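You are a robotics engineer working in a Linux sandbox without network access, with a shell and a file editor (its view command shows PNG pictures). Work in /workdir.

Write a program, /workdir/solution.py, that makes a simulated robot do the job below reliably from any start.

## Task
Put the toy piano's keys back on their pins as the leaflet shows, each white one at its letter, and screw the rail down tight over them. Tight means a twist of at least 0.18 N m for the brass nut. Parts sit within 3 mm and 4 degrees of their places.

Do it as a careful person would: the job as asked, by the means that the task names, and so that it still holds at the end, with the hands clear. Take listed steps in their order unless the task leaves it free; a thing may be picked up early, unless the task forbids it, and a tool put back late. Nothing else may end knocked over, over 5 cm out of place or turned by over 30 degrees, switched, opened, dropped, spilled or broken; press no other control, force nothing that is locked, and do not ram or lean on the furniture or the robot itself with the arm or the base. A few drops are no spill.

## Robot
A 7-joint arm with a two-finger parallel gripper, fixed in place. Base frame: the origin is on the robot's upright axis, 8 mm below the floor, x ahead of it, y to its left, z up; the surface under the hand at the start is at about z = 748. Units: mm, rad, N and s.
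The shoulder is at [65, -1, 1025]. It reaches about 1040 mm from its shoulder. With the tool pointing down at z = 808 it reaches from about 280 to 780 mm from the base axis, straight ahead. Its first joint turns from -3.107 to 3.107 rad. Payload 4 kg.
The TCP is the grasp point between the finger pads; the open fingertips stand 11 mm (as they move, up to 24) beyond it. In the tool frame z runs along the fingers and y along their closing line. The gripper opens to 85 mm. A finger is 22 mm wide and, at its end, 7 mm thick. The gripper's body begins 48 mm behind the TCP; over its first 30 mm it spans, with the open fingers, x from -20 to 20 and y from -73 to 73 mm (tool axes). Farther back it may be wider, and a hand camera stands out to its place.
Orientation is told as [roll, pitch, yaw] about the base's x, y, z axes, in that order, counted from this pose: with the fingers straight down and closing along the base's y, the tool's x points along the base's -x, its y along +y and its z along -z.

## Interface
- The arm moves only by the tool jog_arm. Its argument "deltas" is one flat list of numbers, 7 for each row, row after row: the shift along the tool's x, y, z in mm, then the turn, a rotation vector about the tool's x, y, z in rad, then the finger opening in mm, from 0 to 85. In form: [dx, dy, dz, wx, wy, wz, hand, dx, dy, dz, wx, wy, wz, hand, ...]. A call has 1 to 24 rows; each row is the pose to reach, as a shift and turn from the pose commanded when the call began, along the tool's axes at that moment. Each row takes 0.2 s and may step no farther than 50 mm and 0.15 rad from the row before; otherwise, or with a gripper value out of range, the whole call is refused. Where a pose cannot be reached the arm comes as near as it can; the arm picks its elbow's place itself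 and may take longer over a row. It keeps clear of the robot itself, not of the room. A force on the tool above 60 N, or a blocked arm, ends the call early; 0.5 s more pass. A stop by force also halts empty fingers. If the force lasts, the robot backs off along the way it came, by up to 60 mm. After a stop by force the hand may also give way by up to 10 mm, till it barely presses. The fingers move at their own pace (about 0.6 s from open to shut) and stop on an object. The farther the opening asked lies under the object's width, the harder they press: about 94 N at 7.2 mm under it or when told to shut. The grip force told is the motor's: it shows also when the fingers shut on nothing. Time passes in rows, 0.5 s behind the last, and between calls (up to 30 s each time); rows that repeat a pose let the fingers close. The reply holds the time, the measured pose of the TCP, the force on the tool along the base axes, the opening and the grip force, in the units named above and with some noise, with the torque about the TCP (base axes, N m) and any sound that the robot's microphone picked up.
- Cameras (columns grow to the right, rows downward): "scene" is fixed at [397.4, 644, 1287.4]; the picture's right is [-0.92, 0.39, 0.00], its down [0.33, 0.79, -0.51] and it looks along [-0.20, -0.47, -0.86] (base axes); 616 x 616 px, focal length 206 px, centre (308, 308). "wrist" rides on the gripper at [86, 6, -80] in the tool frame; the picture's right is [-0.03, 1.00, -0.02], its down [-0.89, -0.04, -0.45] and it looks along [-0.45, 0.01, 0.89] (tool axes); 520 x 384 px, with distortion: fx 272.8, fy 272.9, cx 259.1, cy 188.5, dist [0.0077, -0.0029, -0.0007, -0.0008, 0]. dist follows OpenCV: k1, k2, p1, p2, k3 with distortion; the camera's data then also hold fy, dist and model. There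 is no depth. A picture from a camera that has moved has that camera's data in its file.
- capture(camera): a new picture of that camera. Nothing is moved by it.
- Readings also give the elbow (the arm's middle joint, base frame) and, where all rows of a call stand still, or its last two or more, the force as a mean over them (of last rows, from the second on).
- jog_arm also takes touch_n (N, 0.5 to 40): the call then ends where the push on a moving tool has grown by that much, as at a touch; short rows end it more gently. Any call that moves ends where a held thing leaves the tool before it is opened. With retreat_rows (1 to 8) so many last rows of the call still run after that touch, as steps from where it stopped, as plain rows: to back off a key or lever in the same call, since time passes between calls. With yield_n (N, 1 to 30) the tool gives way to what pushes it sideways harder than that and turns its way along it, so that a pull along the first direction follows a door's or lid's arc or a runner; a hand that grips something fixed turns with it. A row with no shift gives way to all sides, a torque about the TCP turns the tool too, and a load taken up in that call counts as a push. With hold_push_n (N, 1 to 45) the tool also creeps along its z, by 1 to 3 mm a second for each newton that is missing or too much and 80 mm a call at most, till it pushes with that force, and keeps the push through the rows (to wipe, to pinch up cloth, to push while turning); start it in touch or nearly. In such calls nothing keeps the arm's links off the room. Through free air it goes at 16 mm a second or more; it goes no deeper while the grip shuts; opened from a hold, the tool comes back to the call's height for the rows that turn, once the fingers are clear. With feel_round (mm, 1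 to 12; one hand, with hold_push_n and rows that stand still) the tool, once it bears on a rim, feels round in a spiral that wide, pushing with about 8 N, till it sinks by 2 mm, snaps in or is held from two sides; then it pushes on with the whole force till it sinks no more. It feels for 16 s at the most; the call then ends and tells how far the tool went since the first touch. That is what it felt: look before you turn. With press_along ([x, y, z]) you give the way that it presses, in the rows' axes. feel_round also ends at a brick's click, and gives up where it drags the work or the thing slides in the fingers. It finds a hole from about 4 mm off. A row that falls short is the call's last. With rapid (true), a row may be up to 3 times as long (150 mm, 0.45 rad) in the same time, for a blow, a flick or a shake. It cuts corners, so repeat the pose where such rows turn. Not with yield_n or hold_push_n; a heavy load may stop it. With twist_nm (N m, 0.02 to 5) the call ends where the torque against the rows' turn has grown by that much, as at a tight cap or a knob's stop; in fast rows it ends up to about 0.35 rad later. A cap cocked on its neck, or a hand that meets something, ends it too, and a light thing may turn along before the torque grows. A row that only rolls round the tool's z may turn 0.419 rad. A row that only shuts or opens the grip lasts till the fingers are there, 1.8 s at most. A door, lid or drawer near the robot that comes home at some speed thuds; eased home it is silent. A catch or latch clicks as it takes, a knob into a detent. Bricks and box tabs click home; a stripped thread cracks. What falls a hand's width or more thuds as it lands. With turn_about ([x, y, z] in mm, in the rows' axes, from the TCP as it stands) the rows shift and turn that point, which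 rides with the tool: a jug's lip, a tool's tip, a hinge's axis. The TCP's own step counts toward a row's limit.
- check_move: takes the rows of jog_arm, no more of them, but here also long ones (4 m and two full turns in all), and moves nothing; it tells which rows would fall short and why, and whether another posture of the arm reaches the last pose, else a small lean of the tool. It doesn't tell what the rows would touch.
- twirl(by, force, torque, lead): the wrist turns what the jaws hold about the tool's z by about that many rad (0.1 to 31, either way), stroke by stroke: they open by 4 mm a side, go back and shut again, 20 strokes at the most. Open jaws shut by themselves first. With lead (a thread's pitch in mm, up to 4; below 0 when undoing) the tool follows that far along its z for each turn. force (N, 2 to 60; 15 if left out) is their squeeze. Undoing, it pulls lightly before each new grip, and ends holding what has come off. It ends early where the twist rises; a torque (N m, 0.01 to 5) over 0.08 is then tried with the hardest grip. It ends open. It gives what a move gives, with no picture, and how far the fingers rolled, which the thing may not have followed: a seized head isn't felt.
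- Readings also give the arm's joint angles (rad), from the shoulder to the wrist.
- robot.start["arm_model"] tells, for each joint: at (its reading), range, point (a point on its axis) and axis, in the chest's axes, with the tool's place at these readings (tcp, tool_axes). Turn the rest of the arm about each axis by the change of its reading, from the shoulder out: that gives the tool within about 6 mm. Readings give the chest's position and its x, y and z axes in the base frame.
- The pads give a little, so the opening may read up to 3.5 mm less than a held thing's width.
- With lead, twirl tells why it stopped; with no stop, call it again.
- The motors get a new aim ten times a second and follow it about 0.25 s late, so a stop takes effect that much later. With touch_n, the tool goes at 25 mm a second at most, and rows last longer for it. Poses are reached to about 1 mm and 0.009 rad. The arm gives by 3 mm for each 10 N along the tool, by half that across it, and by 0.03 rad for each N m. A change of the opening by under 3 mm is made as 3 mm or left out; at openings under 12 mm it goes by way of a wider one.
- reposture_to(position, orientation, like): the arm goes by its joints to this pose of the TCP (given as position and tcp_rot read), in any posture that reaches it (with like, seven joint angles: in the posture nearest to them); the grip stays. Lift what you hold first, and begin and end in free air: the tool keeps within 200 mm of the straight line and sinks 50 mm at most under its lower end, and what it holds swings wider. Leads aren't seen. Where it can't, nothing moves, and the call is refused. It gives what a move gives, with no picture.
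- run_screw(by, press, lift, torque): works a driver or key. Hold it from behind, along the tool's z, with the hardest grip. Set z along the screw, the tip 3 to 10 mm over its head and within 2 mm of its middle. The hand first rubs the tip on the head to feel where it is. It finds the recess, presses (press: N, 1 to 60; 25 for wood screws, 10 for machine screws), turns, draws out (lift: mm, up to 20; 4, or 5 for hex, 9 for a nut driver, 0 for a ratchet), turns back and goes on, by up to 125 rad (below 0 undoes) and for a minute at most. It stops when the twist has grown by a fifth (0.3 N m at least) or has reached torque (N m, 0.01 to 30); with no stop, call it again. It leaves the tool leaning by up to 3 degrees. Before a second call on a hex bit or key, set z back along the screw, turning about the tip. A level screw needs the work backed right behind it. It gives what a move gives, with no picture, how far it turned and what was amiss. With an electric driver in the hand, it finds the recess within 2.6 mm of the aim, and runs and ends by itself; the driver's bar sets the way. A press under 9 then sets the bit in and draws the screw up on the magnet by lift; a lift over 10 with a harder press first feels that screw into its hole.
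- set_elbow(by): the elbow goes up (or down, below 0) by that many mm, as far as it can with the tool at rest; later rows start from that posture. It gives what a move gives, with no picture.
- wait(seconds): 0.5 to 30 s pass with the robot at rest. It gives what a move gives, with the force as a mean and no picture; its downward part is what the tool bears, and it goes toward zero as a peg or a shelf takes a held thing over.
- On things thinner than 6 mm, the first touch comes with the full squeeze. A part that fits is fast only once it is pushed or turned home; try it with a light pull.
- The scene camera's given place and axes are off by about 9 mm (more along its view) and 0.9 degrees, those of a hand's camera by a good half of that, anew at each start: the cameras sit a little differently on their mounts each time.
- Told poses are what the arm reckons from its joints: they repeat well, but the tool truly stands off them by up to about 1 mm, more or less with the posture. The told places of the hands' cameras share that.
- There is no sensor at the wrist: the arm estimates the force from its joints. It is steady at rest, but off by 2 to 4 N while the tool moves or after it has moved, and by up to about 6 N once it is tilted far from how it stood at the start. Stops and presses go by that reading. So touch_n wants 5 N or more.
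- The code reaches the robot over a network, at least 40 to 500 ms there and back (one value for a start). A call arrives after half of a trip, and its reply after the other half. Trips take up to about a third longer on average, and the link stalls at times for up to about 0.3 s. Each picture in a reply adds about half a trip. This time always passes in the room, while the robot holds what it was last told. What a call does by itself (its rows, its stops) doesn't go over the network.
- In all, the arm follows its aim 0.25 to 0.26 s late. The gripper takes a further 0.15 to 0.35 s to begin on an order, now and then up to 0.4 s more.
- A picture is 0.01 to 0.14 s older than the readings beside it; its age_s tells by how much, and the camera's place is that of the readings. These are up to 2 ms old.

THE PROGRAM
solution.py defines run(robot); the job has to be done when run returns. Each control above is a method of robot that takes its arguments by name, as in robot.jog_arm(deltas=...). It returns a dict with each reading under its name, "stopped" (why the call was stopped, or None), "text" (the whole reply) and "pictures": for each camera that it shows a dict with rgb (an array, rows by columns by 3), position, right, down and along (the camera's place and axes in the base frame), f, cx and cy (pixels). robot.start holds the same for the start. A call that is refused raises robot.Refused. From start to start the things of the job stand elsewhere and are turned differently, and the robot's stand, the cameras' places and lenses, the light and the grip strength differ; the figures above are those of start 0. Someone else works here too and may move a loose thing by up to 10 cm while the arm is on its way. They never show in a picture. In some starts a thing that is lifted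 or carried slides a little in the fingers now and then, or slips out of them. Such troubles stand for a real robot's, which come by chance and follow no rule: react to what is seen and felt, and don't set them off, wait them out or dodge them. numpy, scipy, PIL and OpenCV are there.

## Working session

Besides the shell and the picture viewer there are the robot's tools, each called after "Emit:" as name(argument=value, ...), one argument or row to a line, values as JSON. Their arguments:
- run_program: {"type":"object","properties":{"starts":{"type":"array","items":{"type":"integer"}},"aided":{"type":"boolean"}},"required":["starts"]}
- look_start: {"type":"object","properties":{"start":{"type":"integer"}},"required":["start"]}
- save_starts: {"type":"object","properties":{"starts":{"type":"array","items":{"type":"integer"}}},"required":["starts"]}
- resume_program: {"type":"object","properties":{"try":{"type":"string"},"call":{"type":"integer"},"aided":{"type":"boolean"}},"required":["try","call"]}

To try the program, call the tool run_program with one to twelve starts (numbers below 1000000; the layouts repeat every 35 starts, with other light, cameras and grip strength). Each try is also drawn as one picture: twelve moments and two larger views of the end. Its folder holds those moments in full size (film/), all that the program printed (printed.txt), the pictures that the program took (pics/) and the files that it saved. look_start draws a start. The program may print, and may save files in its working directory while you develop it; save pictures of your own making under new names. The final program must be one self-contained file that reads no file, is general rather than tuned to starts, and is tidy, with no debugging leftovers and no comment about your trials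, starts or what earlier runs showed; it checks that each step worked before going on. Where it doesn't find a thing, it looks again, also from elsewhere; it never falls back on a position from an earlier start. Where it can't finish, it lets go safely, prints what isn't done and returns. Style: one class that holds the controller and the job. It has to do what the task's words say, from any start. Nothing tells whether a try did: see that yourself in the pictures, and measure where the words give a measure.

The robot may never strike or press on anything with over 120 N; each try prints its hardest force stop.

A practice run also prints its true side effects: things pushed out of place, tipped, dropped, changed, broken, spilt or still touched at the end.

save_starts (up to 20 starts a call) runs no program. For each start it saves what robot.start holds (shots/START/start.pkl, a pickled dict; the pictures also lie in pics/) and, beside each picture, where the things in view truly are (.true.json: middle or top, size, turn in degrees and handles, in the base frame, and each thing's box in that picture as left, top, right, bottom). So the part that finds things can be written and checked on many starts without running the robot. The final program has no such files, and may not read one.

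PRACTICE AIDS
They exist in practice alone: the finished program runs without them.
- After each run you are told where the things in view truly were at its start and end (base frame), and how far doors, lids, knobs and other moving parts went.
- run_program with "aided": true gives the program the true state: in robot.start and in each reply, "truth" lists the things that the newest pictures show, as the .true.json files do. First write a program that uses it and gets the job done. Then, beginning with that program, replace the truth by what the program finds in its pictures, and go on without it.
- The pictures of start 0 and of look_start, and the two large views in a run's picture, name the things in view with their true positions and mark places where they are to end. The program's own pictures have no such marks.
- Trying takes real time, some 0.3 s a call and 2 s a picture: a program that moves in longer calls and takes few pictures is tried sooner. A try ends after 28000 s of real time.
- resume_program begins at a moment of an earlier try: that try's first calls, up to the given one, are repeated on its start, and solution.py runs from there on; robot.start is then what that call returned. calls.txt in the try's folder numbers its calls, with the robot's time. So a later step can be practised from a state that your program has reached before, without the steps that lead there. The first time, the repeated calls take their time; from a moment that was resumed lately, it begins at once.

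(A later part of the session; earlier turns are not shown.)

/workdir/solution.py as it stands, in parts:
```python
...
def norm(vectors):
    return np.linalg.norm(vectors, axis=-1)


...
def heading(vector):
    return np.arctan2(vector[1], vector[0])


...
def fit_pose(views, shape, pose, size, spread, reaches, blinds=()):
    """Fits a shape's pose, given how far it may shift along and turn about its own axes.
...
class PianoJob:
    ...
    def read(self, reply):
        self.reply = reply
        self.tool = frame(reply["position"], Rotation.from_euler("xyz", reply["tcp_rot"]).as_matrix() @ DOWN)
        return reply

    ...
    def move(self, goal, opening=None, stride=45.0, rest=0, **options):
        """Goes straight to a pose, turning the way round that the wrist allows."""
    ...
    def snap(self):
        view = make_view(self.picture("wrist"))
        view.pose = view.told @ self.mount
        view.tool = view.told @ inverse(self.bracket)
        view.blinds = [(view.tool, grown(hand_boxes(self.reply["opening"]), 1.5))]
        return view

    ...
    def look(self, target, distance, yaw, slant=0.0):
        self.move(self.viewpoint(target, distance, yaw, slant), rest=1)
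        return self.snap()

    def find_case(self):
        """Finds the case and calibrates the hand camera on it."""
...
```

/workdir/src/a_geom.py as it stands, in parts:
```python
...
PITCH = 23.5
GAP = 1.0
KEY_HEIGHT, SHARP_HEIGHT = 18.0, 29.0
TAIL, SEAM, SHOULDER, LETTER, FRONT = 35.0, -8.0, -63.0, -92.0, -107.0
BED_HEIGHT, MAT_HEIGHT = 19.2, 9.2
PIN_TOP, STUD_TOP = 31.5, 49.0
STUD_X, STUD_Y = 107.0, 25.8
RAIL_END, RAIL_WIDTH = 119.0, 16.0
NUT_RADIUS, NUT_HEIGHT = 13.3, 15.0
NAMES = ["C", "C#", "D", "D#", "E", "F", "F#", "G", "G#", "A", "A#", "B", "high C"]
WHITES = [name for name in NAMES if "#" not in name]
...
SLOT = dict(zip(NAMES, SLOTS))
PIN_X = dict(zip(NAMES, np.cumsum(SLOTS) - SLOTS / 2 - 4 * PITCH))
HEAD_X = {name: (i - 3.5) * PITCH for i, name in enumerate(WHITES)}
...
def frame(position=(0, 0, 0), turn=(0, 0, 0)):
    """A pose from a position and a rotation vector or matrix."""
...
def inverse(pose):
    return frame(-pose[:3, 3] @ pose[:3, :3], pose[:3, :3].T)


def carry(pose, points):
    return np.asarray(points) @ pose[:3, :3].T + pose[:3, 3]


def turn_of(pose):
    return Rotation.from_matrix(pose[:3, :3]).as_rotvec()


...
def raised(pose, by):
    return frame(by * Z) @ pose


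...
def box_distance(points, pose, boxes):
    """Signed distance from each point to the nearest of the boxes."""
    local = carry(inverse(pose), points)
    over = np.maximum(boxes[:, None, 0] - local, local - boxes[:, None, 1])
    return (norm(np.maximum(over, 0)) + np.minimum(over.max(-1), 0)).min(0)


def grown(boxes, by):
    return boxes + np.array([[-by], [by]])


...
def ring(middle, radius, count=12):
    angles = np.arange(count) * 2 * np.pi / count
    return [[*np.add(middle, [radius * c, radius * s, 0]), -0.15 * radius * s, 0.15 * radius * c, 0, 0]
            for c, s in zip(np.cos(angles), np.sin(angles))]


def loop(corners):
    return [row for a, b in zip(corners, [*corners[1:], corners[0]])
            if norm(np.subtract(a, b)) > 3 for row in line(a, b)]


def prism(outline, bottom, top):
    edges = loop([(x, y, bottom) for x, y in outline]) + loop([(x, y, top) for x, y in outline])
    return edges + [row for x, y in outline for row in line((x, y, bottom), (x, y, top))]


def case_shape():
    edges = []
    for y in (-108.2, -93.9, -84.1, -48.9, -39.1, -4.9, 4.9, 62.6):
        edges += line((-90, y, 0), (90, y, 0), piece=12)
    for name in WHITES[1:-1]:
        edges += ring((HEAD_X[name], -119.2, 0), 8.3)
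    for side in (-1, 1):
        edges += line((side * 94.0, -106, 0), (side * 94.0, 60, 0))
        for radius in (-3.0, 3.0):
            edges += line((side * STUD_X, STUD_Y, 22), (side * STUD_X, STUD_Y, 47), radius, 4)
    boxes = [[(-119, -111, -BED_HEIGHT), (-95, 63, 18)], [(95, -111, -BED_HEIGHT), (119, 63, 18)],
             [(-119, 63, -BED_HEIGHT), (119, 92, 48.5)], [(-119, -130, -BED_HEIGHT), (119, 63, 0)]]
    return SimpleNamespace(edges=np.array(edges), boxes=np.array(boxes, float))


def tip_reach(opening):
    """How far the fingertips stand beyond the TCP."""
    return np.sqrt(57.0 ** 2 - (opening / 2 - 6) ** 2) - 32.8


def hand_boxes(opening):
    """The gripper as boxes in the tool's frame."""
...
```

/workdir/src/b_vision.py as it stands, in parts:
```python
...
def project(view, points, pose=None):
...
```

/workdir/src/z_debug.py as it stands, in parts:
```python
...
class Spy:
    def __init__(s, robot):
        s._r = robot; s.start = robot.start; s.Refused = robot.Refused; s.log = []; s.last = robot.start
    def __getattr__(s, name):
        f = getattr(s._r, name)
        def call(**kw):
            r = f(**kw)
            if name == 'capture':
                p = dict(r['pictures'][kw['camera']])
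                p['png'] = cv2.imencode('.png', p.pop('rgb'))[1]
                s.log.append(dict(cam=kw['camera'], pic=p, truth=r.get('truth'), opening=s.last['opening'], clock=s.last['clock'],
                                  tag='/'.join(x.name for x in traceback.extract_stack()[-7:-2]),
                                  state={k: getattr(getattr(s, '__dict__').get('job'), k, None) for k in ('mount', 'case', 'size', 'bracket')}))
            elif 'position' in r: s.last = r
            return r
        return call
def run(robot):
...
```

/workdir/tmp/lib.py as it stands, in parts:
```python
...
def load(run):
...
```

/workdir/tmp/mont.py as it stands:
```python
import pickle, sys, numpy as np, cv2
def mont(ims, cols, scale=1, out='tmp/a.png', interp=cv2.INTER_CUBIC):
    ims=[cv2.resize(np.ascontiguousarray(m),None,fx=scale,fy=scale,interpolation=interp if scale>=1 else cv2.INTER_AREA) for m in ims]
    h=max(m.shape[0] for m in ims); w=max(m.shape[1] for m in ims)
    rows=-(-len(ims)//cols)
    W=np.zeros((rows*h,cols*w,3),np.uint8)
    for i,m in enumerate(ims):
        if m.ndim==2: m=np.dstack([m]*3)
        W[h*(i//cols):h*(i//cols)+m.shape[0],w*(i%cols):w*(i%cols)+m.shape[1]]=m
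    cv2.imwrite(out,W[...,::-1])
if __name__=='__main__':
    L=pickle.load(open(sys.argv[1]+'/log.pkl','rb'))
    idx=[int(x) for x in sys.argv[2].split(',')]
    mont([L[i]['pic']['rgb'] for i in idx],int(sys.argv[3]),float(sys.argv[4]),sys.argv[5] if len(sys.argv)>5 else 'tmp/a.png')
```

```bash
cd /workdir && python3 - <<'E'
p='src/a_geom.py'; s=open(p).read()
s=s.replace("GAP = 1.0","GAP = 1.2")
s=s.replace("35.0, -8.0, -63.0, -92.0, -107.0","35.0, -8.1, -62.8, -92.2, -107.0")
s=s.replace("NUT_RADIUS, NUT_HEIGHT = 13.3, 15.0","NUT_RADIUS, NUT_HEIGHT = 13.4, 15.0")
s=s.replace('''def tip_reach(opening):''','''def oblong(half, front, back):
    return [(-half, front), (half, front), (half, back), (-half, back)]


def key_marks(half):
    """A key's hole, and the seam where its bare wood begins."""
    corners = [(-half, SEAM, 0), (half, SEAM, 0), (half, SEAM, KEY_HEIGHT), (-half, SEAM, KEY_HEIGHT)]
    return loop(corners) + ring((0, 0, KEY_HEIGHT), 2.4, 8)


def white_shape(name):
    half, middle = (SLOT[name] - GAP) / 2, HEAD_X[name] - PIN_X[name]
    left, right = middle - (PITCH - GAP) / 2, middle + (PITCH - GAP) / 2
    outline = [(-half, TAIL), (half, TAIL), *[(half, SHOULDER), (right, SHOULDER)] * int(right > half + 1),
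               (right, FRONT), (left, FRONT), *[(left, SHOULDER), (-half, SHOULDER)] * int(left < -half - 1)]
    edges = prism(outline, 0, KEY_HEIGHT) + key_marks(half) + ring((middle, LETTER, KEY_HEIGHT), 7.8)
    return make_shape(edges, [[(-half, FRONT, 0), (half, TAIL, KEY_HEIGHT)],
                              [(left, FRONT, 0), (right, SHOULDER, KEY_HEIGHT)]])


def black_shape():
    half, front = (SLOT["F#"] - GAP) / 2, SHOULDER + GAP
    top = loop([(x, y, SHARP_HEIGHT) for x, y in oblong(4.7, front + 3, SEAM - 0.3)])
    edges = prism(oblong(half, front, TAIL), 0, KEY_HEIGHT) + key_marks(half) + top
    return make_shape(edges, [[(-half, front, 0), (half, TAIL, KEY_HEIGHT)],
                              [(-4.7, front + 3, 0), (4.7, SEAM - 0.3, SHARP_HEIGHT)]])


def rail_shape():
    half = RAIL_WIDTH / 2
    edges = prism(oblong(half, -RAIL_END, RAIL_END), 0, KEY_HEIGHT)
    edges += ring((0, -STUD_X, KEY_HEIGHT), 3.6) + ring((0, STUD_X, KEY_HEIGHT), 3.6)
    return make_shape(edges, [[(-half, -RAIL_END, 0), (half, RAIL_END, KEY_HEIGHT)]])


def nut_shape():
    top = NUT_HEIGHT * Z
    edges = ring(top, NUT_RADIUS, 20) + ring(top, 3.1) + ring((0, 0, 0), NUT_RADIUS, 12)
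    corners = [NUT_RADIUS * np.array([np.cos(a), np.sin(a), 0]) for a in (0.26, 0.6, 0.97, 1.31)]
    return make_shape(edges, [[-corner, corner + top] for corner in corners])


CASE = case_shape()
SHAPES = {**{name: white_shape(name) for name in WHITES},
          "black": black_shape(), "rail": rail_shape(), "nut": nut_shape()}


def tip_reach(opening):''')
s=s.replace('''def case_shape():''','''def make_shape(edges, boxes, step=4.0):
    """A thing's edges, the boxes that fill it and points all over its surface."""
    boxes, skin = np.array(boxes, float), []
    for low, high in boxes:
        ticks = [np.linspace(a, b, int((b - a) / step) + 2) for a, b in zip(low, high)]
        points = np.stack(np.meshgrid(*ticks), -1).reshape(-1, 3)
        skin.append(points[box_distance(points, np.eye(4), boxes) > -1e-6])
    middle = (boxes[:, 0].min(0) + boxes[:, 1].max(0)) / 2
    return SimpleNamespace(edges=np.array(edges), boxes=boxes, skin=np.concatenate(skin), middle=middle)


def case_shape():''')
s=s.replace("    return SimpleNamespace(edges=np.array(edges), boxes=np.array(boxes, float))\n","    return make_shape(edges, boxes)\n")
open(p,'w').write(s)
E
cat > src/exp4.py <<'E'
PN=('white piano key', 'black piano key', 'stop rail', 'brass nut')
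def tpose(t,size):
    off={'w':36,'bl':13.3}.get(t['name'][:1] if t['name'][0]=='w' else t['name'][:2],0)*size
    return frame((*t['centre'][:2],t['foot_top_z'][0]),np.radians(t['yaw'])*Z)@frame((0,off,0))
GRIP = frame(turn=np.pi/2*Z) @ frame(turn=np.pi*X)
def show(p): return np.r_[p[:3,3], np.degrees(turn_of(p))]
def pick(s, kind, pose, y, z):
    sh = SHAPES[kind]; w = 2*sh.boxes[0,1,0]*s.size
    grip = frame((0, y*s.size, z*s.size + tip_reach(w))) @ GRIP
    high = s.case[2,3] + 110
    g = pose @ grip
    s.move(raised(g, high - g[2,3]), opening=w+14, rest=1)
    v = s.snap()
    pose, share = fit_pose([v], sh, pose, s.size, (3,3,1,.01,.01,.05), (4,3,2,1.5))
    g = pose @ grip
    s.move(raised(g, 20)); st = s.move(g, stride=10, touch_n=8)
    s.move(s.aim, opening=w-6, rest=2)
    print(kind, 'share', round(share,2), st, 'open', s.reply['opening'], 'w', round(w,1), s.reply['grasp_force'], s.reply['force'], np.round(s.reply['joint angles'],2))
    held = inverse(s.tool) @ pose
    s.move(raised(g, high - g[2,3]))
    return held
def put(s, kind, held, seat, hover, low, placed):
    sh = SHAPES[kind]; w = 2*sh.boxes[0,1,0]*s.size
    high = s.case[2,3] + 110
    g = s.case @ seat @ inverse(held)
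    s.move(raised(g, high - g[2,3]))
    case = s.case
    for h in (hover+8, hover):
        s.move(raised(case @ seat @ inverse(held), h), rest=1)
        v = s.snap()
        p, share = fit_pose([v], sh, v.tool @ held, s.size, (1.5,3,2,.05,.03,.03), (6,4,3,2,1.5))
        case, sh2 = fit_pose([v], CASE, s.case, s.size, (1.5,1.5,.7,.002,.002,.01), (4,3,2,1.5), [(p, grown(sh.boxes*s.size,1))] + placed)
        print('   held change', show(inverse(held) @ inverse(v.tool) @ p), round(share,2), 'case', show(inverse(s.case) @ case), round(sh2,2), 'off', show(inverse(case @ seat) @ p))
        held = inverse(v.tool) @ p
    g = case @ seat @ inverse(held)
    s.move(raised(g, hover))
    st = s.move(raised(g, low), stride=5, touch_n=7)
    print('   down', st, show(inverse(case @ seat) @ s.tool @ held), s.reply['force'])
    s.snap()
    if kind == 'nut': return
    s.move(s.aim, opening=w+5, rest=1)
    s.move(raised(s.aim, 60), rest=1)
    v = s.snap()
    p, share = fit_pose([v], sh, case @ seat, s.size, (1.5,3,3,.05,.03,.03), (3,2,1.5), placed)
    print('   seated', show(inverse(case @ seat) @ p), round(share,2))
    placed.append((p, sh.boxes*s.size))
def experiment(s):
    s.find_case()
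    T = [t for t in s.robot.start['truth'] if t['name'] in PN]
    placed = []
    for name in WHITES + [n for n in NAMES if '#' in n]:
        kind = name if name in WHITES else 'black'
        held = pick(s, kind, tpose(T[NAMES.index(name)], s.size), -38 if name in WHITES else -28, 12)
        put(s, kind, held, frame((PIN_X[name]*s.size, 0, 0)), PIN_TOP*s.size+4, 1 if name in 'DEGAB' else 7.5, placed)
    held = pick(s, 'rail', tpose(T[13], s.size), 20, 9)
    put(s, 'rail', held, frame(np.array([0, STUD_Y, 18])*s.size, np.pi/2*Z), 31*s.size+4, 1, placed)
    pickle.dump({k: getattr(s, k) for k in ('mount', 'case', 'size', 'bracket')}, open('state.pkl', 'wb'))
E
cat src/[a-e]_*.py src/z_debug.py src/exp4.py > solution.py; python3 -c "exec(open('solution.py').read()); print({k:(len(v.edges),len(v.skin)) for k,v in SHAPES.items()}, len(CASE.skin))"
```

```text
{'C': (140, 960), 'D': (148, 916), 'E': (140, 960), 'F': (140, 960), 'G': (148, 912), 'A': (148, 912), 'B': (140, 960), 'high C': (136, 1160), 'black': (110, 661), 'rail': (180, 1252), 'nut': (44, 320)} 12494
```

Emit:
run_program(
  starts=[1],
  aided=true,
)

```text
start 1: the program ran to its end; ended at 370 s after 263 calls; force stops 0; side effects: toy key1 was dropped, not set down; picture: runs/009_start1/film.png
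truly, at the start (base frame, mm): white piano key middle [670.0, 242.0, 762.0], turned 122.0 degrees; black piano key middle [189.0, 407.0, 767.0], turned 10.0 degrees; white piano key middle [558.0, 272.0, 762.0], turned -51.0 degrees; black piano key middle [117.0, 421.0, 767.0], turned 133.0 degrees; white piano key middle [599.0, 230.0, 762.0], turned 127.0 degrees; white piano key middle [185.0, 569.0, 762.0], turned 157.0 degrees; black piano key middle [60.0, 470.0, 767.0], turned -166.0 degrees; white piano key middle [233.0, 562.0, 762.0], turned 161.0 degrees; black piano key middle [419.0, 187.0, 767.0], turned -54.0 degrees; white piano key middle [527.0, 303.0, 762.0], turned -49.0 degrees; black piano key middle [465.0, 139.0, 767.0], turned 93.0 degrees; white piano key middle [131.0, 622.0, 762.0], turned 158.0 degrees; white piano key middle [266.0, 512.0, 762.0], turned -40.0 degrees; stop rail middle [260.0, 247.0, 762.0], turned 146.0 degrees; brass nut middle [735.0, 234.0, 751.0], turned 58.0 degrees; brass nut middle [666.0, 104.0, 751.0], turned -106.0 degrees
truly, at the end (base frame, mm): white piano key middle [672.0, 242.0, 762.0], turned 116.0 degrees; black piano key middle [188.0, 406.0, 767.0], turned 8.0 degrees; white piano key middle [321.0, 404.0, 779.0], turned -38.0 degrees; black piano key middle [346.0, 413.0, 785.0], turned -37.0 degrees; white piano key middle [602.0, 226.0, 762.0], turned 127.0 degrees; white piano key middle [357.0, 375.0, 779.0], turned -38.0 degrees; black piano key middle [377.0, 388.0, 785.0], turned -37.0 degrees; white piano key middle [375.0, 361.0, 779.0], turned -38.0 degrees; black piano key middle [399.0, 371.0, 785.0], turned -39.0 degrees; white piano key middle [394.0, 347.0, 779.0], turned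 -39.0 degrees; black piano key middle [420.0, 355.0, 785.0], turned -38.0 degrees; white piano key middle [412.0, 332.0, 779.0], turned -38.0 degrees; white piano key middle [430.0, 319.0, 779.0], turned -38.0 degrees; stop rail middle [320.0, 207.0, 762.0], turned 146.0 degrees; brass nut middle [666.0, 104.0, 751.0], turned -106.0 degrees; toy piano case middle [377.0, 382.0, 787.0], turned -38.0 degrees
ange [-0.83  0.5  -0.12  1.42  0.57  0.  ] 0.94 case [-0.1   0.04 -0.01 -0.01  0.   -0.03] 0.95 off [-0.23 -1.02 41.88  1.33  0.81  0.  ]
   held change [ 0.01  0.23  0.17  0.41  0.13 -0.1 ] 0.93 case [ 0.08 -0.43 -0.17 -0.   -0.02 -0.12] 0.92 off [ 0.3  -0.95 33.88  0.45  0.44 -0.01]
   down None [0.31 0.26 6.82 0.19 0.15 0.02] [-0.5, 3.1, 1.5]
   seated [-0.07 -0.42 -1.1  -0.05  0.25  1.01] 0.93
black share 0.86 None open 11.8 w 12.0 39.2 [-1.5, 2.2, 2.3] [ 1.72  0.73  0.23  1.72 -0.24  0.72 -2.68]
   held change [ 1.06  0.33 -0.62 -0.05  0.55 -0.32] 0.95 case [ 0.01 -0.55 -0.   -0.02  0.01  0.01] 0.98 off [ 1.33 -0.83 40.92 -0.17  0.83 -0.49]
   held change [ 0.15  0.34  0.22  0.72 -0.21 -0.04] 0.93 case [-0.15 -0.45  0.14  0.    0.01  0.01] 1.0 off [ 0.66 -1.8  34.06  0.32  0.18 -0.04]
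   down None [ 0.05 -0.53  7.02  0.13  0.32 -0.  ] [1.6, 2.0, 1.3]
   seated [-0.08 -0.22 -1.51 -0.    0.37  0.2 ] 0.8
black share 0.88 None open 11.8 w 12.0 38.7 [-0.9, 0.9, -0.6] [ 0.36  0.61 -0.16  2.03  0.18  0.52 -0.01]
   held change [ 1.02 -0.14 -0.43  0.56  1.14 -0.32] 0.92 case [ 0.04 -0.3   0.33 -0.01  0.02  0.06] 1.0 off [ 1.54 -0.99 40.96  0.42  1.46 -0.35]
   held change [ 0.14 -0.1  -0.33  0.33 -0.21 -0.09] 0.94 case [ 0.18 -0.33  0.27 -0.01  0.02  0.05] 1.0 off [ 0.71 -1.7  33.33  0.27  0.07  0.01]
   down None [ 0.32 -0.94  6.2  -0.24  0.19  0.09] [-0.5, 3.1, -0.5]
   seated [-0.41 -0.96 -1.76 -0.71  0.16 -0.24] 0.88
black share 0.87 None open 11.8 w 12.0 39.2 [0.5, 1.5, 0.5] [-0.18  0.84 -0.77  1.83  0.78  0.81  2.2 ]
   held change [-0.74  0.59 -1.08 -0.18  0.29 -0.38] 0.89 case [ 0.17 -0.04 -0.07 -0.01  0.01  0.02] 1.0 off [-0.45 -0.9  40.76 -0.38  0.56 -0.14]
   held change [-0.17 -0.29 -0.35 -0.31  0.35  0.  ] 0.91 case [-0.06 -0.1   0.01 -0.01 -0.    0.01] 1.0 off [ 0.98 -1.7  33.27 -0.31  0.7  -0.11]
   down None [ 0.77 -0.53  6.81  0.06  0.07  0.06] [1.5, 1.9, 1.5]
   seated [ 0.09 -0.73 -2.54  0.23  0.9   0.  ] 0.86
rail share 0.25 None open 8.9 w 15.6 0.2 [-0.7, 0.2, 0.6] [ 0.2   0.75 -0.96  2.31  1.1   0.67  2.12]
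   held change [ 1.15  0.84  1.29  2.61 -0.62 -0.29] 0.43 case [-0.19  0.9   0.8  -0.01  0.04  0.07] 1.0 off [-0.92 -0.2  41.16  2.8  -0.5  -0.33]
   held change [ 0.91 -0.34  0.37  1.21 -0.61  0.28] 0.49 case [ 0.14  0.9   0.94 -0.02  0.02  0.  ] 0.89 off [-0.3  -1.23 33.85  1.55 -0.54  0.5 ]
   down None [-1.23  0.1  -0.43  0.36  0.04 -0.06] [0.6, 2.9, 0.2]
   seated [-0.33 -0.32 -0.67 -0.4  -0.08 -0.12] 0.48
real 503 cpu 7 pics 78
```

```bash
cd /workdir && head -48 runs/009_start1/printed.txt | cut -c1-170; head -50 runs/009_start1/calls.txt | cut -c1-200; ls runs/009_start1 runs/009_start1/film
```

```text
calib 6 0.9539473684210527 0.9780260625951298 [388.17 396.91 770.56] [ 4.25 -5.33 -9.44] [-10.06  12.98  -1.37]
C share 0.51 None open 12.6 w 12.6 37.8 [-0.9, -0.3, 2.0] [ 0.68  1.18  0.87  0.94 -0.82  1.32 -2.58]
   held change [ 0.62 -1.66 -0.43 -0.6   0.11 -0.25] 0.38 case [-0.69 -0.08 -0.09  0.08 -0.03  0.17] 0.85 off [ 1.54 -2.97 43.07 -0.89  0.3  -0.29]
   held change [-0.22  0.7  -2.09 -1.56  0.08  0.66] 0.44 case [-0.62  0.01 -0.16  0.06 -0.03  0.13] 0.84 off [ 0.14 -1.4  33.59 -1.96  0.16  0.89]
   down None [ 0.64 -2.17  7.72 -0.    0.04  0.03] [-0.3, 0.2, -0.8]
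   seated [ 0.45  0.59 -1.1  -0.74  0.39 -0.  ] 0.62
D share 0.99 None open 12.9 w 12.6 37.9 [-0.4, 1.7, 1.1] [ 0.6   0.87  0.19  1.38 -0.18  0.9   0.32]
   held change [-0.19 -0.3  -0.96 -0.28  0.22  0.77] 0.83 case [-0.08  0.1  -0.2   0.05  0.07 -0.09] 0.88 off [ 0.05 -2.06 42.04 -0.48  0.42  1.14]
   held change [ 0.02  0.01  0.    0.01 -0.09  0.05] 0.89 case [-0.3   0.05  0.21  0.06  0.07 -0.08] 0.88 off [ 0.89 -1.42 35.22 -0.07  0.11  0.2 ]
   down None [ 0.73 -0.92  1.74  0.16  0.01  0.28] [-0.2, 2.0, 1.9]
   seated [ 0.25 -0.36  0.45  0.52  0.36 -0.11] 0.96
E share 0.33 stopped in row 3: the force on the tool changed by as much as was asked; the commanded pose now lies on the row's line, as far along as the tool got open 6.7
   held change [-0.26  0.52 -0.06 -0.12  0.02  0.41] 0.18 case [ 0.11 -0.18 -0.04  0.05  0.06 -0.06] 0.88 off [ 0.12 -0.37 42.5  -0.25  0.04  0.7 ]
   held change [-0.18 -0.36 -0.47 -0.36 -0.42  0.27] 0.24 case [-0.22 -0.19 -0.    0.05  0.06 -0.03] 0.87 off [ 0.64 -2.09 34.27 -0.59 -0.37  0.47]
   down None [ 0.79 -1.18  1.02 -0.26 -0.02 -0.06] [-1.7, 1.6, 1.6]
   seated [ 0.46 -0.03 -0.47 -0.74  0.16  0.26] 0.32
F share 0.54 None open 11.8 w 12.0 31.2 [-1.5, 0.6, 1.8] [ 1.03  1.01 -0.65  1.28  0.63  1.05  2.54]
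   held change [-0.4  -0.25 -0.27  0.08  0.14  0.39] 0.88 case [-0.07 -0.38  0.15  0.05  0.04 -0.06] 0.86 off [ 0.36 -1.64 42.78 -0.12  0.27  0.59]
   held change [ 0.   -0.01 -0.03 -0.03 -0.08  0.07] 0.83 case [-0.02 -0.29  0.21  0.04  0.04 -0.06] 0.87 off [ 0.64 -1.36 34.57 -0.11  0.18  0.16]
   down None [ 0.47 -0.84  7.16 -0.06  0.1   0.14] [0.4, 1.4, 1.8]
   seated [ 0.6  -0.25  0.74  0.37  0.25  0.15] 0.96
G share 0.97 None open 11.8 w 12.0 36.4 [-0.3, 3.5, -0.2] [ 0.96  1.02 -0.66  1.25  0.63  1.07  2.7 ]
   held change [ 0.29  0.28 -1.08 -0.43  0.2   0.21] 0.92 case [-0.25 -0.08  0.51  0.01 -0.02 -0.06] 1.0 off [ 0.49 -0.6  41.08 -0.63  0.53  0.51]
   held change [-0.01 -0.14 -0.17 -0.23 -0.07  0.14] 0.94 case [-0.09  0.07  0.4   0.02 -0.02 -0.1 ] 1.0 off [ 0.51 -0.92 34.85 -0.39  0.26  0.18]
   down None [ 1.   -1.43  0.97 -0.41  0.24  0.22] [-2.3, 1.3, -0.7]
   seated [ 0.5  -0.73  0.42  0.65  0.42  0.13] 0.91
A share 0.98 None open 11.8 w 12.0 36.8 [0.3, 1.1, 1.1] [ 0.66  0.85  0.17  1.44 -0.17  0.87  0.28]
   held change [ 0.28 -0.56 -0.95 -0.2   0.05  0.44] 0.77 case [-0.49 -0.35  1.08  0.02 -0.    0.  ] 0.99 off [ 1.43 -1.33 40.66 -0.28  0.05  0.64]
   held change [ 0.02  0.03  0.01  0.   -0.    0.09] 0.74 case [-0.21 -0.    0.7   0.05  0.01 -0.03] 0.99 off [ 0.22 -1.57 34.84 -0.28  0.03  0.24]
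   down None [ 0.85 -0.91  0.39 -0.24 -0.01  0.23] [-1.3, 1.6, -0.5]
   seated [ 0.76 -0.39 -0.14  0.4   0.36  0.24] 0.92
B share 0.42 None open 11.8 w 12.0 36.2 [0.5, 0.2, 1.9] [ 1.19  1.09 -0.65  1.07  0.62  1.16  2.54]
   held change [-0.18 -0.17 -0.49 -0.55  0.64  0.21] 0.98 case [ 1.02 -0.01  0.62  0.04 -0.03 -0.09] 0.89 off [-0.5  -1.2  41.77 -0.74  0.89  0.41]
   held change [-0.06  0.05 -0.08  0.26  0.29  0.01] 1.0 case [ 0.9  -0.1   0.51  0.06 -0.04 -0.21] 0.89 off [ 0.2  -0.38 34.96  0.13  0.57  0.54]
   down None [ 0.09 -0.69  1.4  -0.06  0.14  0.21] [-3.2, 2.0, 2.2]
   seated [-0.25 -0.08  0.5   0.66  0.21  0.36] 0.95
high C share 0.96 None open 21.8 w 21.8 36.9 [-0.7, -0.5, -1.1] [ 1.25  0.83  0.1   1.46 -0.1   0.84 -0.24]
   held change [ 0.24 -0.49 -1.   -0.52  0.24  0.37] 0.98 case [ 0.21 -0.05  0.36  0.03 -0.04 -0.22] 0.88 off [ 1.04 -1.5  41.2  -0.73  0.41  0.55]
   held change [ 0.18  0.06  0.12  0.06 -0.4  -0.01] 0.96 case [ 0.43  0.21  0.75  0.03 -0.04 -0.23] 0.94 off [ 0.45 -1.29 34.83 -0.13 -0.26  0.05]
   down None [ 0.72 -1.1   7.12 -0.25  0.06  0.14] [-1.7, -0.3, 1.6]
   seated [-0.44 -1.62 -3.19 -0.89  0.06  0.25] 0.94
black share 0.9 None open 11.8 w 12.0 39.5 [-0.6, 1.3, 0.6] [ 1.18  0.63 -0.1   1.96  0.11  0.56  0.41]
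   held change [ 0.87  0.61 -0.32  0.36  0.1  -0.33] 0.65 case [0.04 0.27 0.45 0.01 0.02 0.01] 0.97 off [ 1.35 -0.99 41.27  0.01  0.34 -0.26]
   held change [ 0.85 -2.21  0.66 -0.21 -0.47 -0.07] 0.54 case [0.31 0.33 0.42 0.02 0.02 0.03] 0.97 off [ 1.15 -3.53 34.47 -0.24 -0.14 -0.34]
   down None [ 0.69 -0.99  6.91  0.    0.24  0.14] [-0.4, 1.3, 1.3]
   seated [ 1.12  0.8  -1.08  1.18 -0.21 -0.31] 0.54
black share 0.93 None open 11.8 w 12.0 39.2 [-1.8, -0.6, 1.1] [ 1.02  0.76 -0.6   1.86  0.62  0.72  1.93]
   held change [-0.83  0.5  -0.12  1.42  0.57  0.  ] 0.94 case [-0.1   0.04 -0.01 -0.01  0.   -0.03] 0.95 off [-0.23 -1.02 41.88  1.33  0.81  0.  ]
1 0.1 s capture
2 0.4 s capture
3 6.5 s jog_arm
4 6.7 s capture
5 12.0 s jog_arm
6 12.2 s capture
7 15.2 s jog_arm
8 15.4 s capture
9 21.2 s jog_arm
10 21.4 s capture
11 24.3 s jog_arm
12 24.5 s capture
13 28.3 s jog_arm
14 28.5 s capture
15 34.3 s jog_arm
16 35.9 s jog_arm
17 36.0 s capture
18 37.3 s jog_arm
19 38.8 s jog_arm
20 41.0 s jog_arm
21 42.5 s jog_arm
22 48.0 s jog_arm
23 49.3 s jog_arm
24 50.4 s jog_arm
25 50.5 s capture
26 51.7 s jog_arm
27 51.9 s capture
28 52.9 s jog_arm
29 54.8 s jog_arm
30 54.9 s capture
31 56.5 s jog_arm
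32 57.8 s jog_arm
33 58.0 s capture
34 60.5 s jog_arm
35 60.7 s capture
36 61.9 s jog_arm
37 63.4 s jog_arm
38 65.2 s jog_arm
39 66.7 s jog_arm
40 69.1 s jog_arm
41 70.2 s jog_arm
42 70.4 s capture
43 71.6 s jog_arm
44 71.8 s capture
45 72.8 s jog_arm
46 74.8 s jog_arm
47 75.0 s capture
48 76.4 s jog_arm
49 77.7 s jog_arm
50 77.8 s capture
runs/009_start1:
calls.txt
film
film.png
log.pkl
pics
printed.txt
solution.py
state.pkl

runs/009_start1/film:
00_0s.png
01_21s.png
02_41s.png
03_67s.png
04_83s.png
05_112s.png
06_133s.png
07_166s.png
08_203s.png
09_257s.png
10_302s.png
11_370s.png
```

View /workdir/runs/009_start1/film.png

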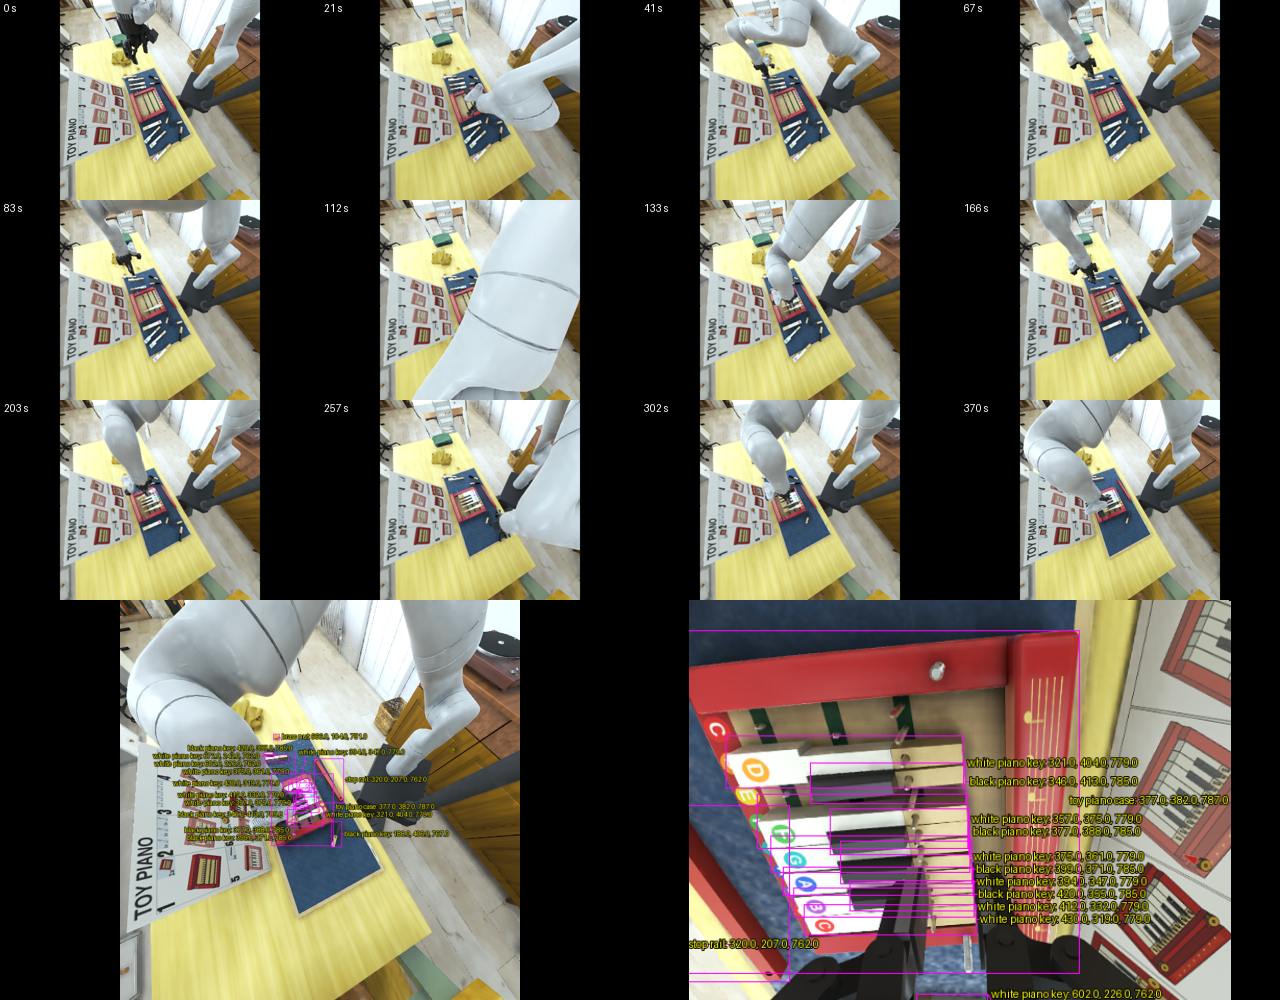

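```bash
cd /workdir && cat >> tmp/lib.py <<'E'
def dboxes(v,pose,boxes,sc,im=None,col=(255,255,0)):
    if im is None: im=cv2.resize(v.image.astype(np.uint8),None,fx=sc,fy=sc,interpolation=cv2.INTER_CUBIC)
    for b in boxes:
        C=np.array([[b[i,0],b[j,1],b[k,2]] for i in (0,1) for j in (0,1) for k in (0,1)])
        for a in range(8):
            for d in (1,2,4):
                if not a&d:
                    P=carry(pose,np.linspace(C[a],C[a|d],12)); ok=carry(inverse(v.pose),P)[:,2]>15
                    if ok.sum()>1: cv2.polylines(im,[np.round(((project(v,P[ok])+.5)*sc-.5)*16).astype(np.int32)],False,col,1,cv2.LINE_AA,4)
    return im
E
cat > tmp/t1.py <<'E'
exec(open('tmp/lib.py').read())
V,st=load('009_start1')
ims=[]
for i in (8,9,13,15,48,49,55,56):
    v=V[i]; ims.append(dboxes(v,v.tool,hand_boxes(v.l['opening']),1.7)); print(i,v.l['opening'])
mont(ims,2,1)
E
python3 tmp/t1.py
```

```text
8 26.3
9 6.3
13 26.3
15 12.6
48 26.6
49 5.9
55 11.8
56 11.8
```

View /workdir/tmp/a.png

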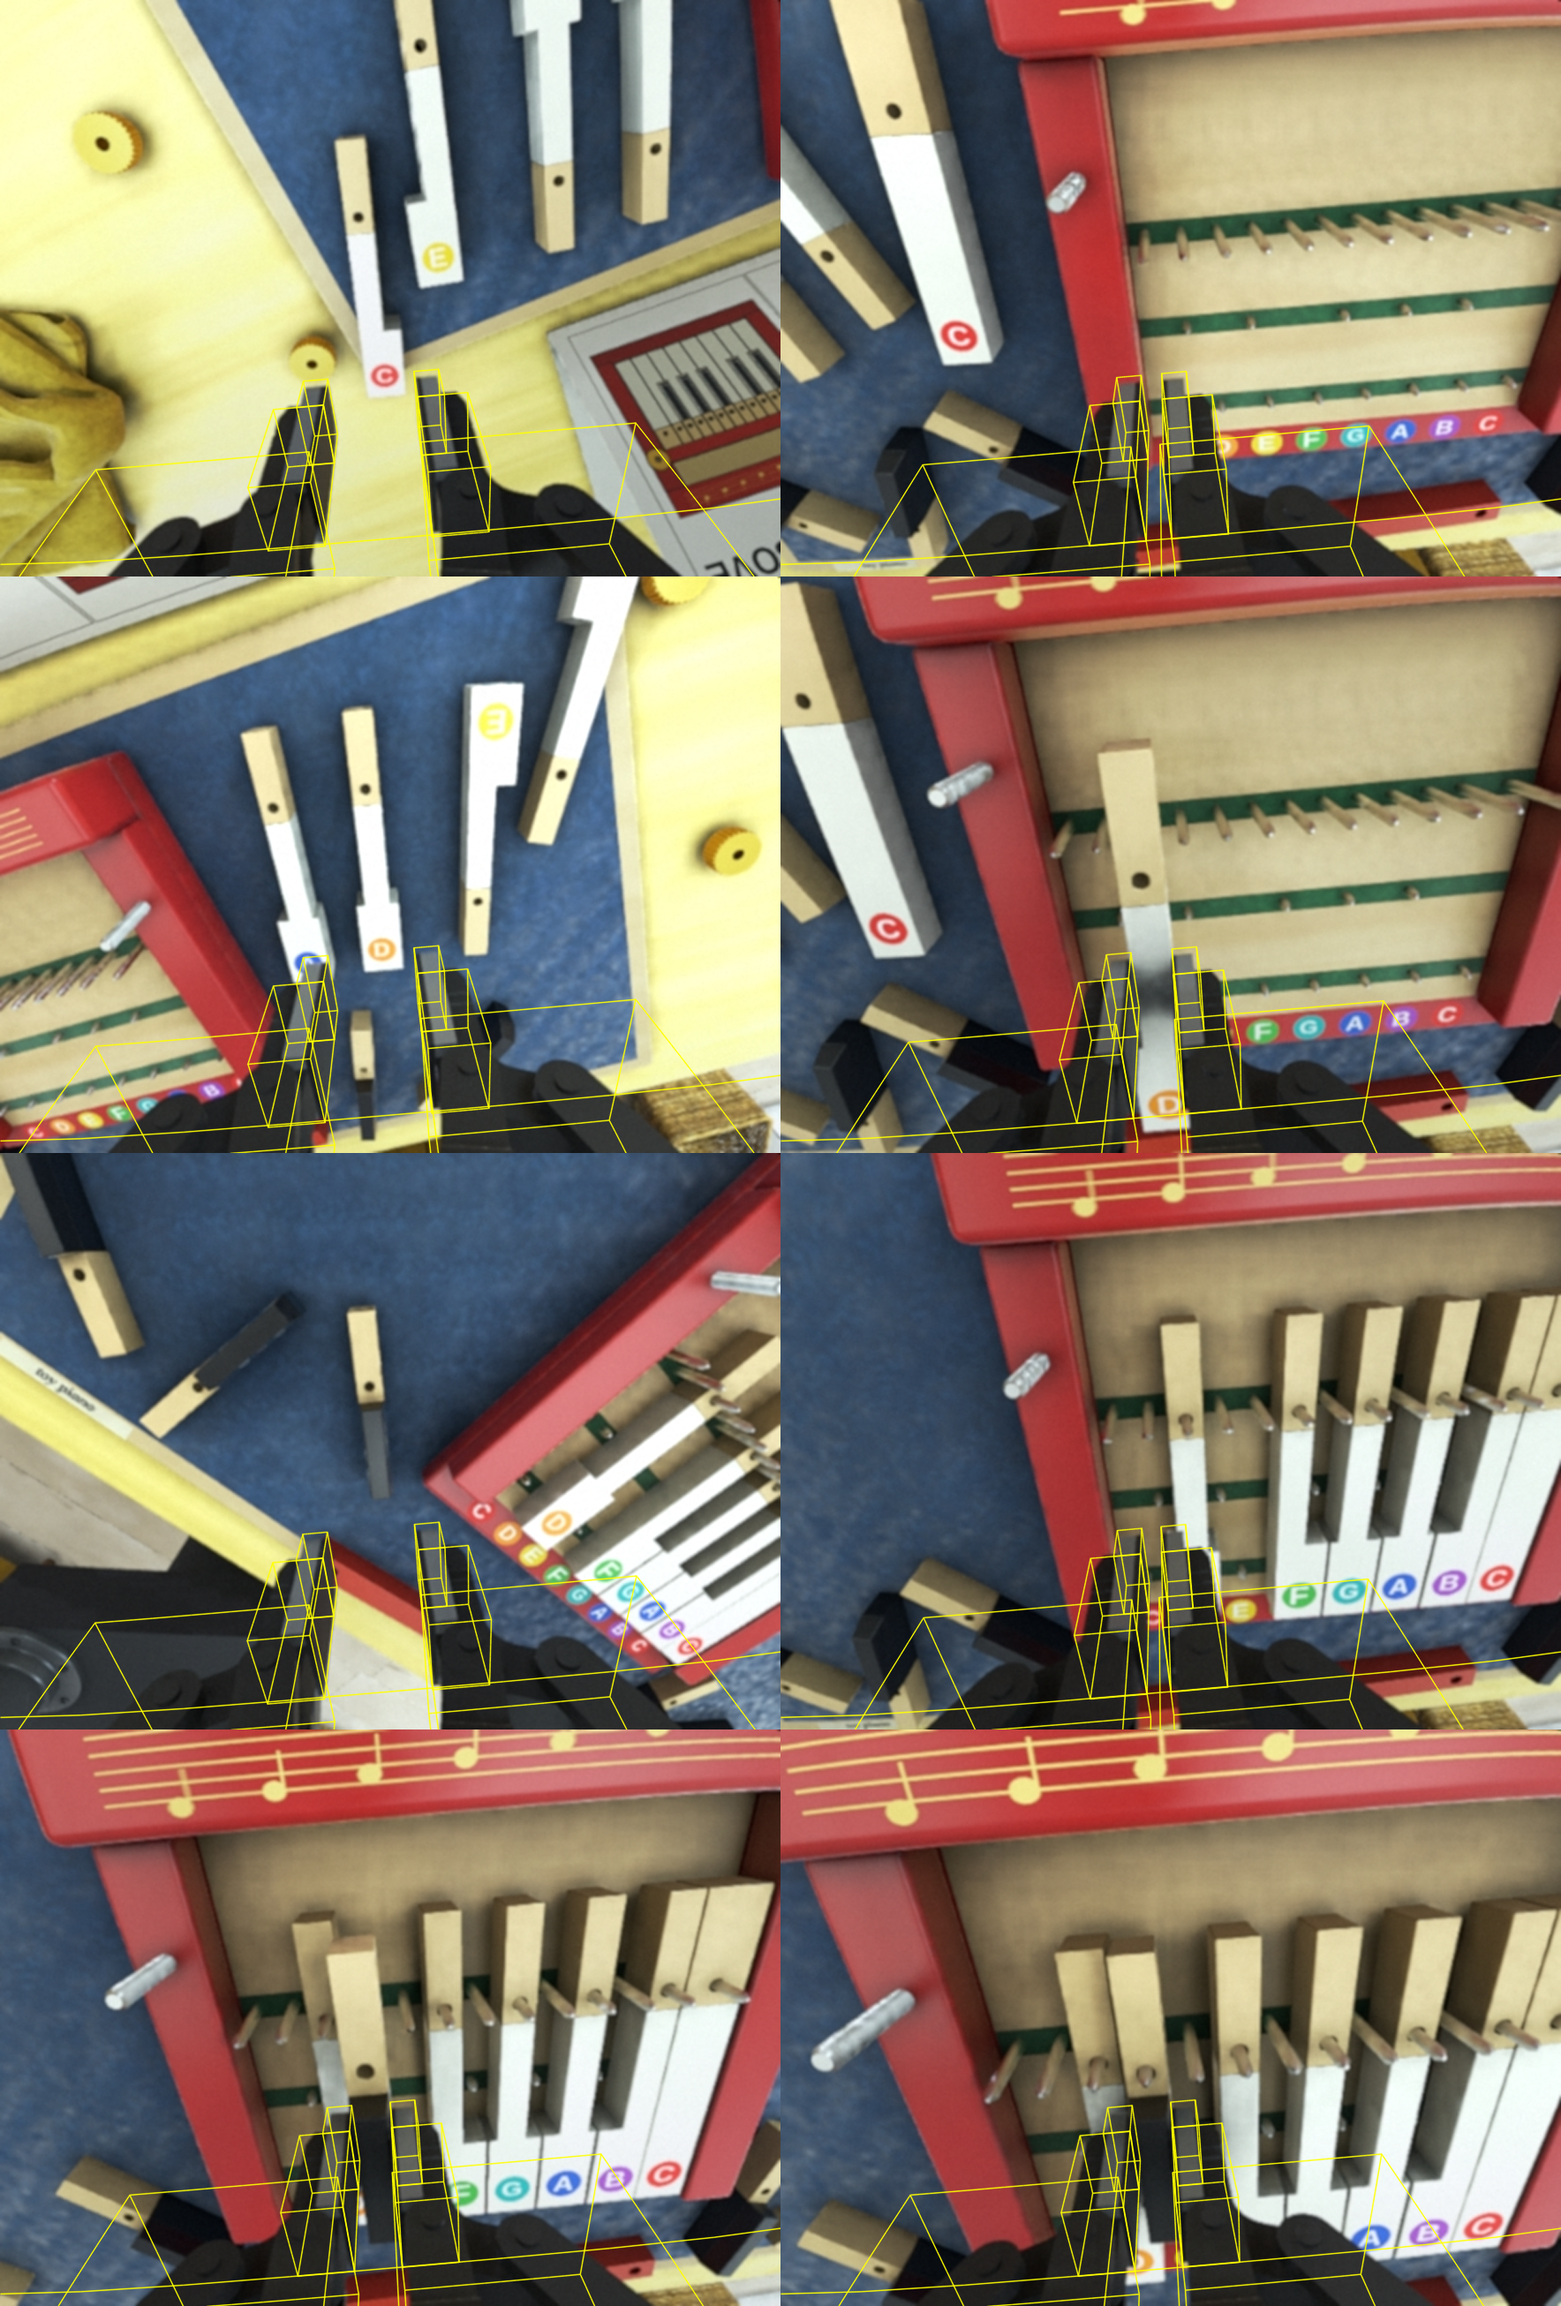

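```bash
cd /workdir && python3 - <<'E'
p='src/z_debug.py'; s=open(p).read()
s=s.replace("s.last = robot.start\n","s.last = robot.start; s.txt = open('replies.txt', 'w'); s.n = 0\n",1)
s=s.replace("            return r\n        return call","""            s.n += 1
            where = '/'.join(x.name for x in traceback.extract_stack()[-6:-1])
            if name == 'capture': s.txt.write(f"{s.n} PIC {len(s.log) - 1} {where}\\n")
            else:
                kw = {k: (len(v) // 7, np.round(v[-7:], 2).tolist()) if k == 'deltas' else v for k, v in kw.items()}
                s.txt.write(f"{s.n} {name} {where} {kw} -> " + ' '.join(f"{k}={v}" for k, v in r.items() if k not in ('text', 'truth', 'pictures', 'chest position', 'chest axes')) + (' TEXT ' + r['text'][:500].replace('\\n', ' | ') if name != 'jog_arm' or 'hold_push_n' in kw else '') + '\\n')
            s.txt.flush()
            return r
        return call""")
open(p,'w').write(s)
s=open('src/exp4.py').read()
s=s[:s.index('def experiment')]+'''def where(s, t):
    s.look(np.array(t['centre'], float), 260, heading(t['centre']))
    T = [u for u in s.robot.log[-1]['truth'] if u['name'] == t['name']]
    return min(T, key=lambda u: norm(np.subtract(u['centre'], t['centre'])))
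def experiment(s):
    s.find_case()
    print({k: np.array(getattr(s, k)).tolist() for k in ('mount', 'case', 'size', 'bracket')}, file=open('state.txt', 'w'))
    T = [t for t in s.robot.start['truth'] if t['name'] in PN]
    placed = []
    held = pick(s, 'rail', tpose(where(s, T[13]), s.size), 20, 9)
    put(s, 'rail', held, frame(np.array([0, STUD_Y, 18])*s.size, np.pi/2*Z), 31*s.size+4, 1, placed)
    for t, side in ((T[15], 1), (T[14], -1)):
        p = tpose(where(s, t), s.size); p = frame(p[:3,3], (heading(p[:3,3]) - np.pi/2)*Z)
        held = pick(s, 'nut', p, 0, 5)
        seat = frame(np.array([side*STUD_X, STUD_Y, 36])*s.size)
        put(s, 'nut', held, seat, 13*s.size+4, 3, placed)
        for i in range(3):
            r = s.read(s.robot.twirl(by=31, force=15, torque=0.25, lead=1.0))
            print(r['stopped'], show(inverse(s.case @ seat) @ s.tool @ held), r['opening'], r['clock'])
            s.aim = s.tool; s.opening = r['opening']
            s.snap()
            if r['stopped']: break
        s.move(raised(s.aim, 60), rest=1); s.snap()
'''
open('src/exp5.py','w').write(s)
E
cat src/[a-e]_*.py src/z_debug.py src/exp5.py > solution.py
```

```text
(no output)
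```

Emit:
run_program(
  starts=[0],
  aided=true,
)

```text
start 0: the program ran to its end; ended at 471 s after 83 calls; force stops 0; side effects: none; picture: runs/010_start0/film.png
truly, at the start (base frame, mm): white piano key middle [254.0, 579.0, 766.0], turned 133.0 degrees; black piano key middle [139.0, 487.0, 771.0], turned 156.0 degrees; white piano key middle [508.0, 252.0, 766.0], turned -31.0 degrees; black piano key middle [57.0, 508.0, 771.0], turned -32.0 degrees; white piano key middle [450.0, 320.0, 766.0], turned -52.0 degrees; white piano key middle [120.0, 709.0, 766.0], turned -60.0 degrees; black piano key middle [48.0, 580.0, 771.0], turned -84.0 degrees; white piano key middle [193.0, 616.0, 766.0], turned -35.0 degrees; black piano key middle [339.0, 229.0, 771.0], turned -16.0 degrees; white piano key middle [619.0, 206.0, 757.0], turned -48.0 degrees; black piano key middle [390.0, 164.0, 771.0], turned -5.0 degrees; white piano key middle [489.0, 305.0, 766.0], turned -46.0 degrees; white piano key middle [151.0, 672.0, 766.0], turned 117.0 degrees; stop rail middle [169.0, 321.0, 766.0], turned -45.0 degrees; brass nut middle [595.0, 268.0, 765.0], turned -36.0 degrees; brass nut middle [546.0, 112.0, 756.0], turned -154.0 degrees
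truly, at the end (base frame, mm): white piano key middle [254.0, 579.0, 766.0], turned 133.0 degrees; black piano key middle [139.0, 488.0, 771.0], turned 156.0 degrees; white piano key middle [508.0, 252.0, 766.0], turned -31.0 degrees; black piano key middle [57.0, 508.0, 771.0], turned -32.0 degrees; white piano key middle [450.0, 320.0, 766.0], turned -52.0 degrees; white piano key middle [120.0, 709.0, 766.0], turned -60.0 degrees; black piano key middle [48.0, 580.0, 771.0], turned -84.0 degrees; white piano key middle [193.0, 616.0, 766.0], turned -35.0 degrees; black piano key middle [339.0, 229.0, 771.0], turned -16.0 degrees; white piano key middle [619.0, 206.0, 757.0], turned -48.0 degrees; black piano key middle [390.0, 164.0, 771.0], turned -5.0 degrees; white piano key middle [489.0, 306.0, 766.0], turned -46.0 degrees; white piano key middle [151.0, 672.0, 766.0], turned 117.0 degrees; stop rail middle [169.0, 321.0, 766.0], turned -45.0 degrees; brass nut middle [279.0, 539.0, 818.0], turned 169.0 degrees; brass nut middle [418.0, 385.0, 818.0], turned 30.0 degrees
calib 6 0.9503311258278145 0.9707808561124647 [329.12 445.71 775.45] [-2.54 -3.39  1.95] [3.47 0.2  7.92]
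rail share 0.19 None open 9.2 w 15.5 0.4 [0.6, 0.9, -3.0] [ 1.19  0.55 -0.04  2.14  0.05  0.44 -0.48]
   held change [-0.37 -0.2   0.04 -0.07 -0.08 -0.15] 0.32 case [-0.34 -0.49 -0.44  0.11  0.03  0.05] 0.96 off [ 0.27 -0.92 42.46 -0.19 -0.07 -0.26]
   held change [-0.19  0.87 -0.04 -0.06 -0.04  0.31] 0.45 case [-0.32 -0.48 -0.34  0.11  0.05  0.07] 0.96 off [-0.35  1.33 33.98 -0.25 -0.12  0.04]
   down None [ 0.06  0.7   1.11  0.26 -0.03 -0.05] [1.0, 0.8, -1.6]
   seated [-0.25 -0.72 -2.17  0.05 -0.07 -0.56] 0.3
nut share 0.89 None open 25.2 w 25.1 55.0 [1.2, 1.6, -2.2] [ 0.3   0.78  0.12  1.67 -0.13  0.71  0.09]
   held change [-0.67 -0.24 -0.03  1.74 -0.43 -0.  ] 0.86 case [-0.49  0.94 -0.45  0.01 -0.04 -0.03] 1.0 off [-0.55 -1.04 25.16  1.82  0.03  0.18]
   held change [-0.02 -0.1  -0.16  0.17 -0.01 -0.  ] 0.86 case [ 0.01  0.78 -0.2   0.01 -0.   -0.13] 1.0 off [-0.32 -0.26 16.37 -0.    0.12  0.26]
   down None [-0.57 -0.04  6.35  0.22 -0.05  0.2 ] [1.3, 0.1, 2.9]
None [ -0.6    1.12   4.16   0.7    2.89 169.65] 37.7 131.8
None [ -0.4    0.51   2.87   2.15   2.65 168.66] 36.8 192.6
None [ -1.18   0.11   0.96   1.66   1.92 168.33] 36.8 253.6
nut share 0.87 None open 25.2 w 25.1 54.8 [0.4, 3.3, -1.1] [ 0.44  0.94 -0.05  1.24  0.05  0.96 -0.07]
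   held change [0.26 0.22 0.32 1.79 0.31 0.  ] 0.96 case [-0.51 -0.86  0.19 -0.01  0.   -0.12] 1.0 off [ 1.36  0.73 25.83  1.98  0.59  0.15]
   held change [-0.09  0.   -0.03  0.05  0.16  0.  ] 0.93 case [-0.43 -0.49  0.33  0.01 -0.01 -0.16] 1.0 off [ 0.18 -0.1  16.75 -0.04  0.34  0.16]
   down None [-0.06 -0.05  6.3   0.04  0.34  0.06] [0.9, 1.6, 3.4]
None [   1.14   -0.28    3.61   -0.47   -1.78 -160.64] 37.2 349.2
None [   0.78   -0.36    1.91   -0.7    -1.9  -160.99] 36.8 410.2
None [   0.58   -1.17   -0.19   -0.55   -1.38 -161.28] 36.8 470.0
real 914 cpu 4 pics 32
```

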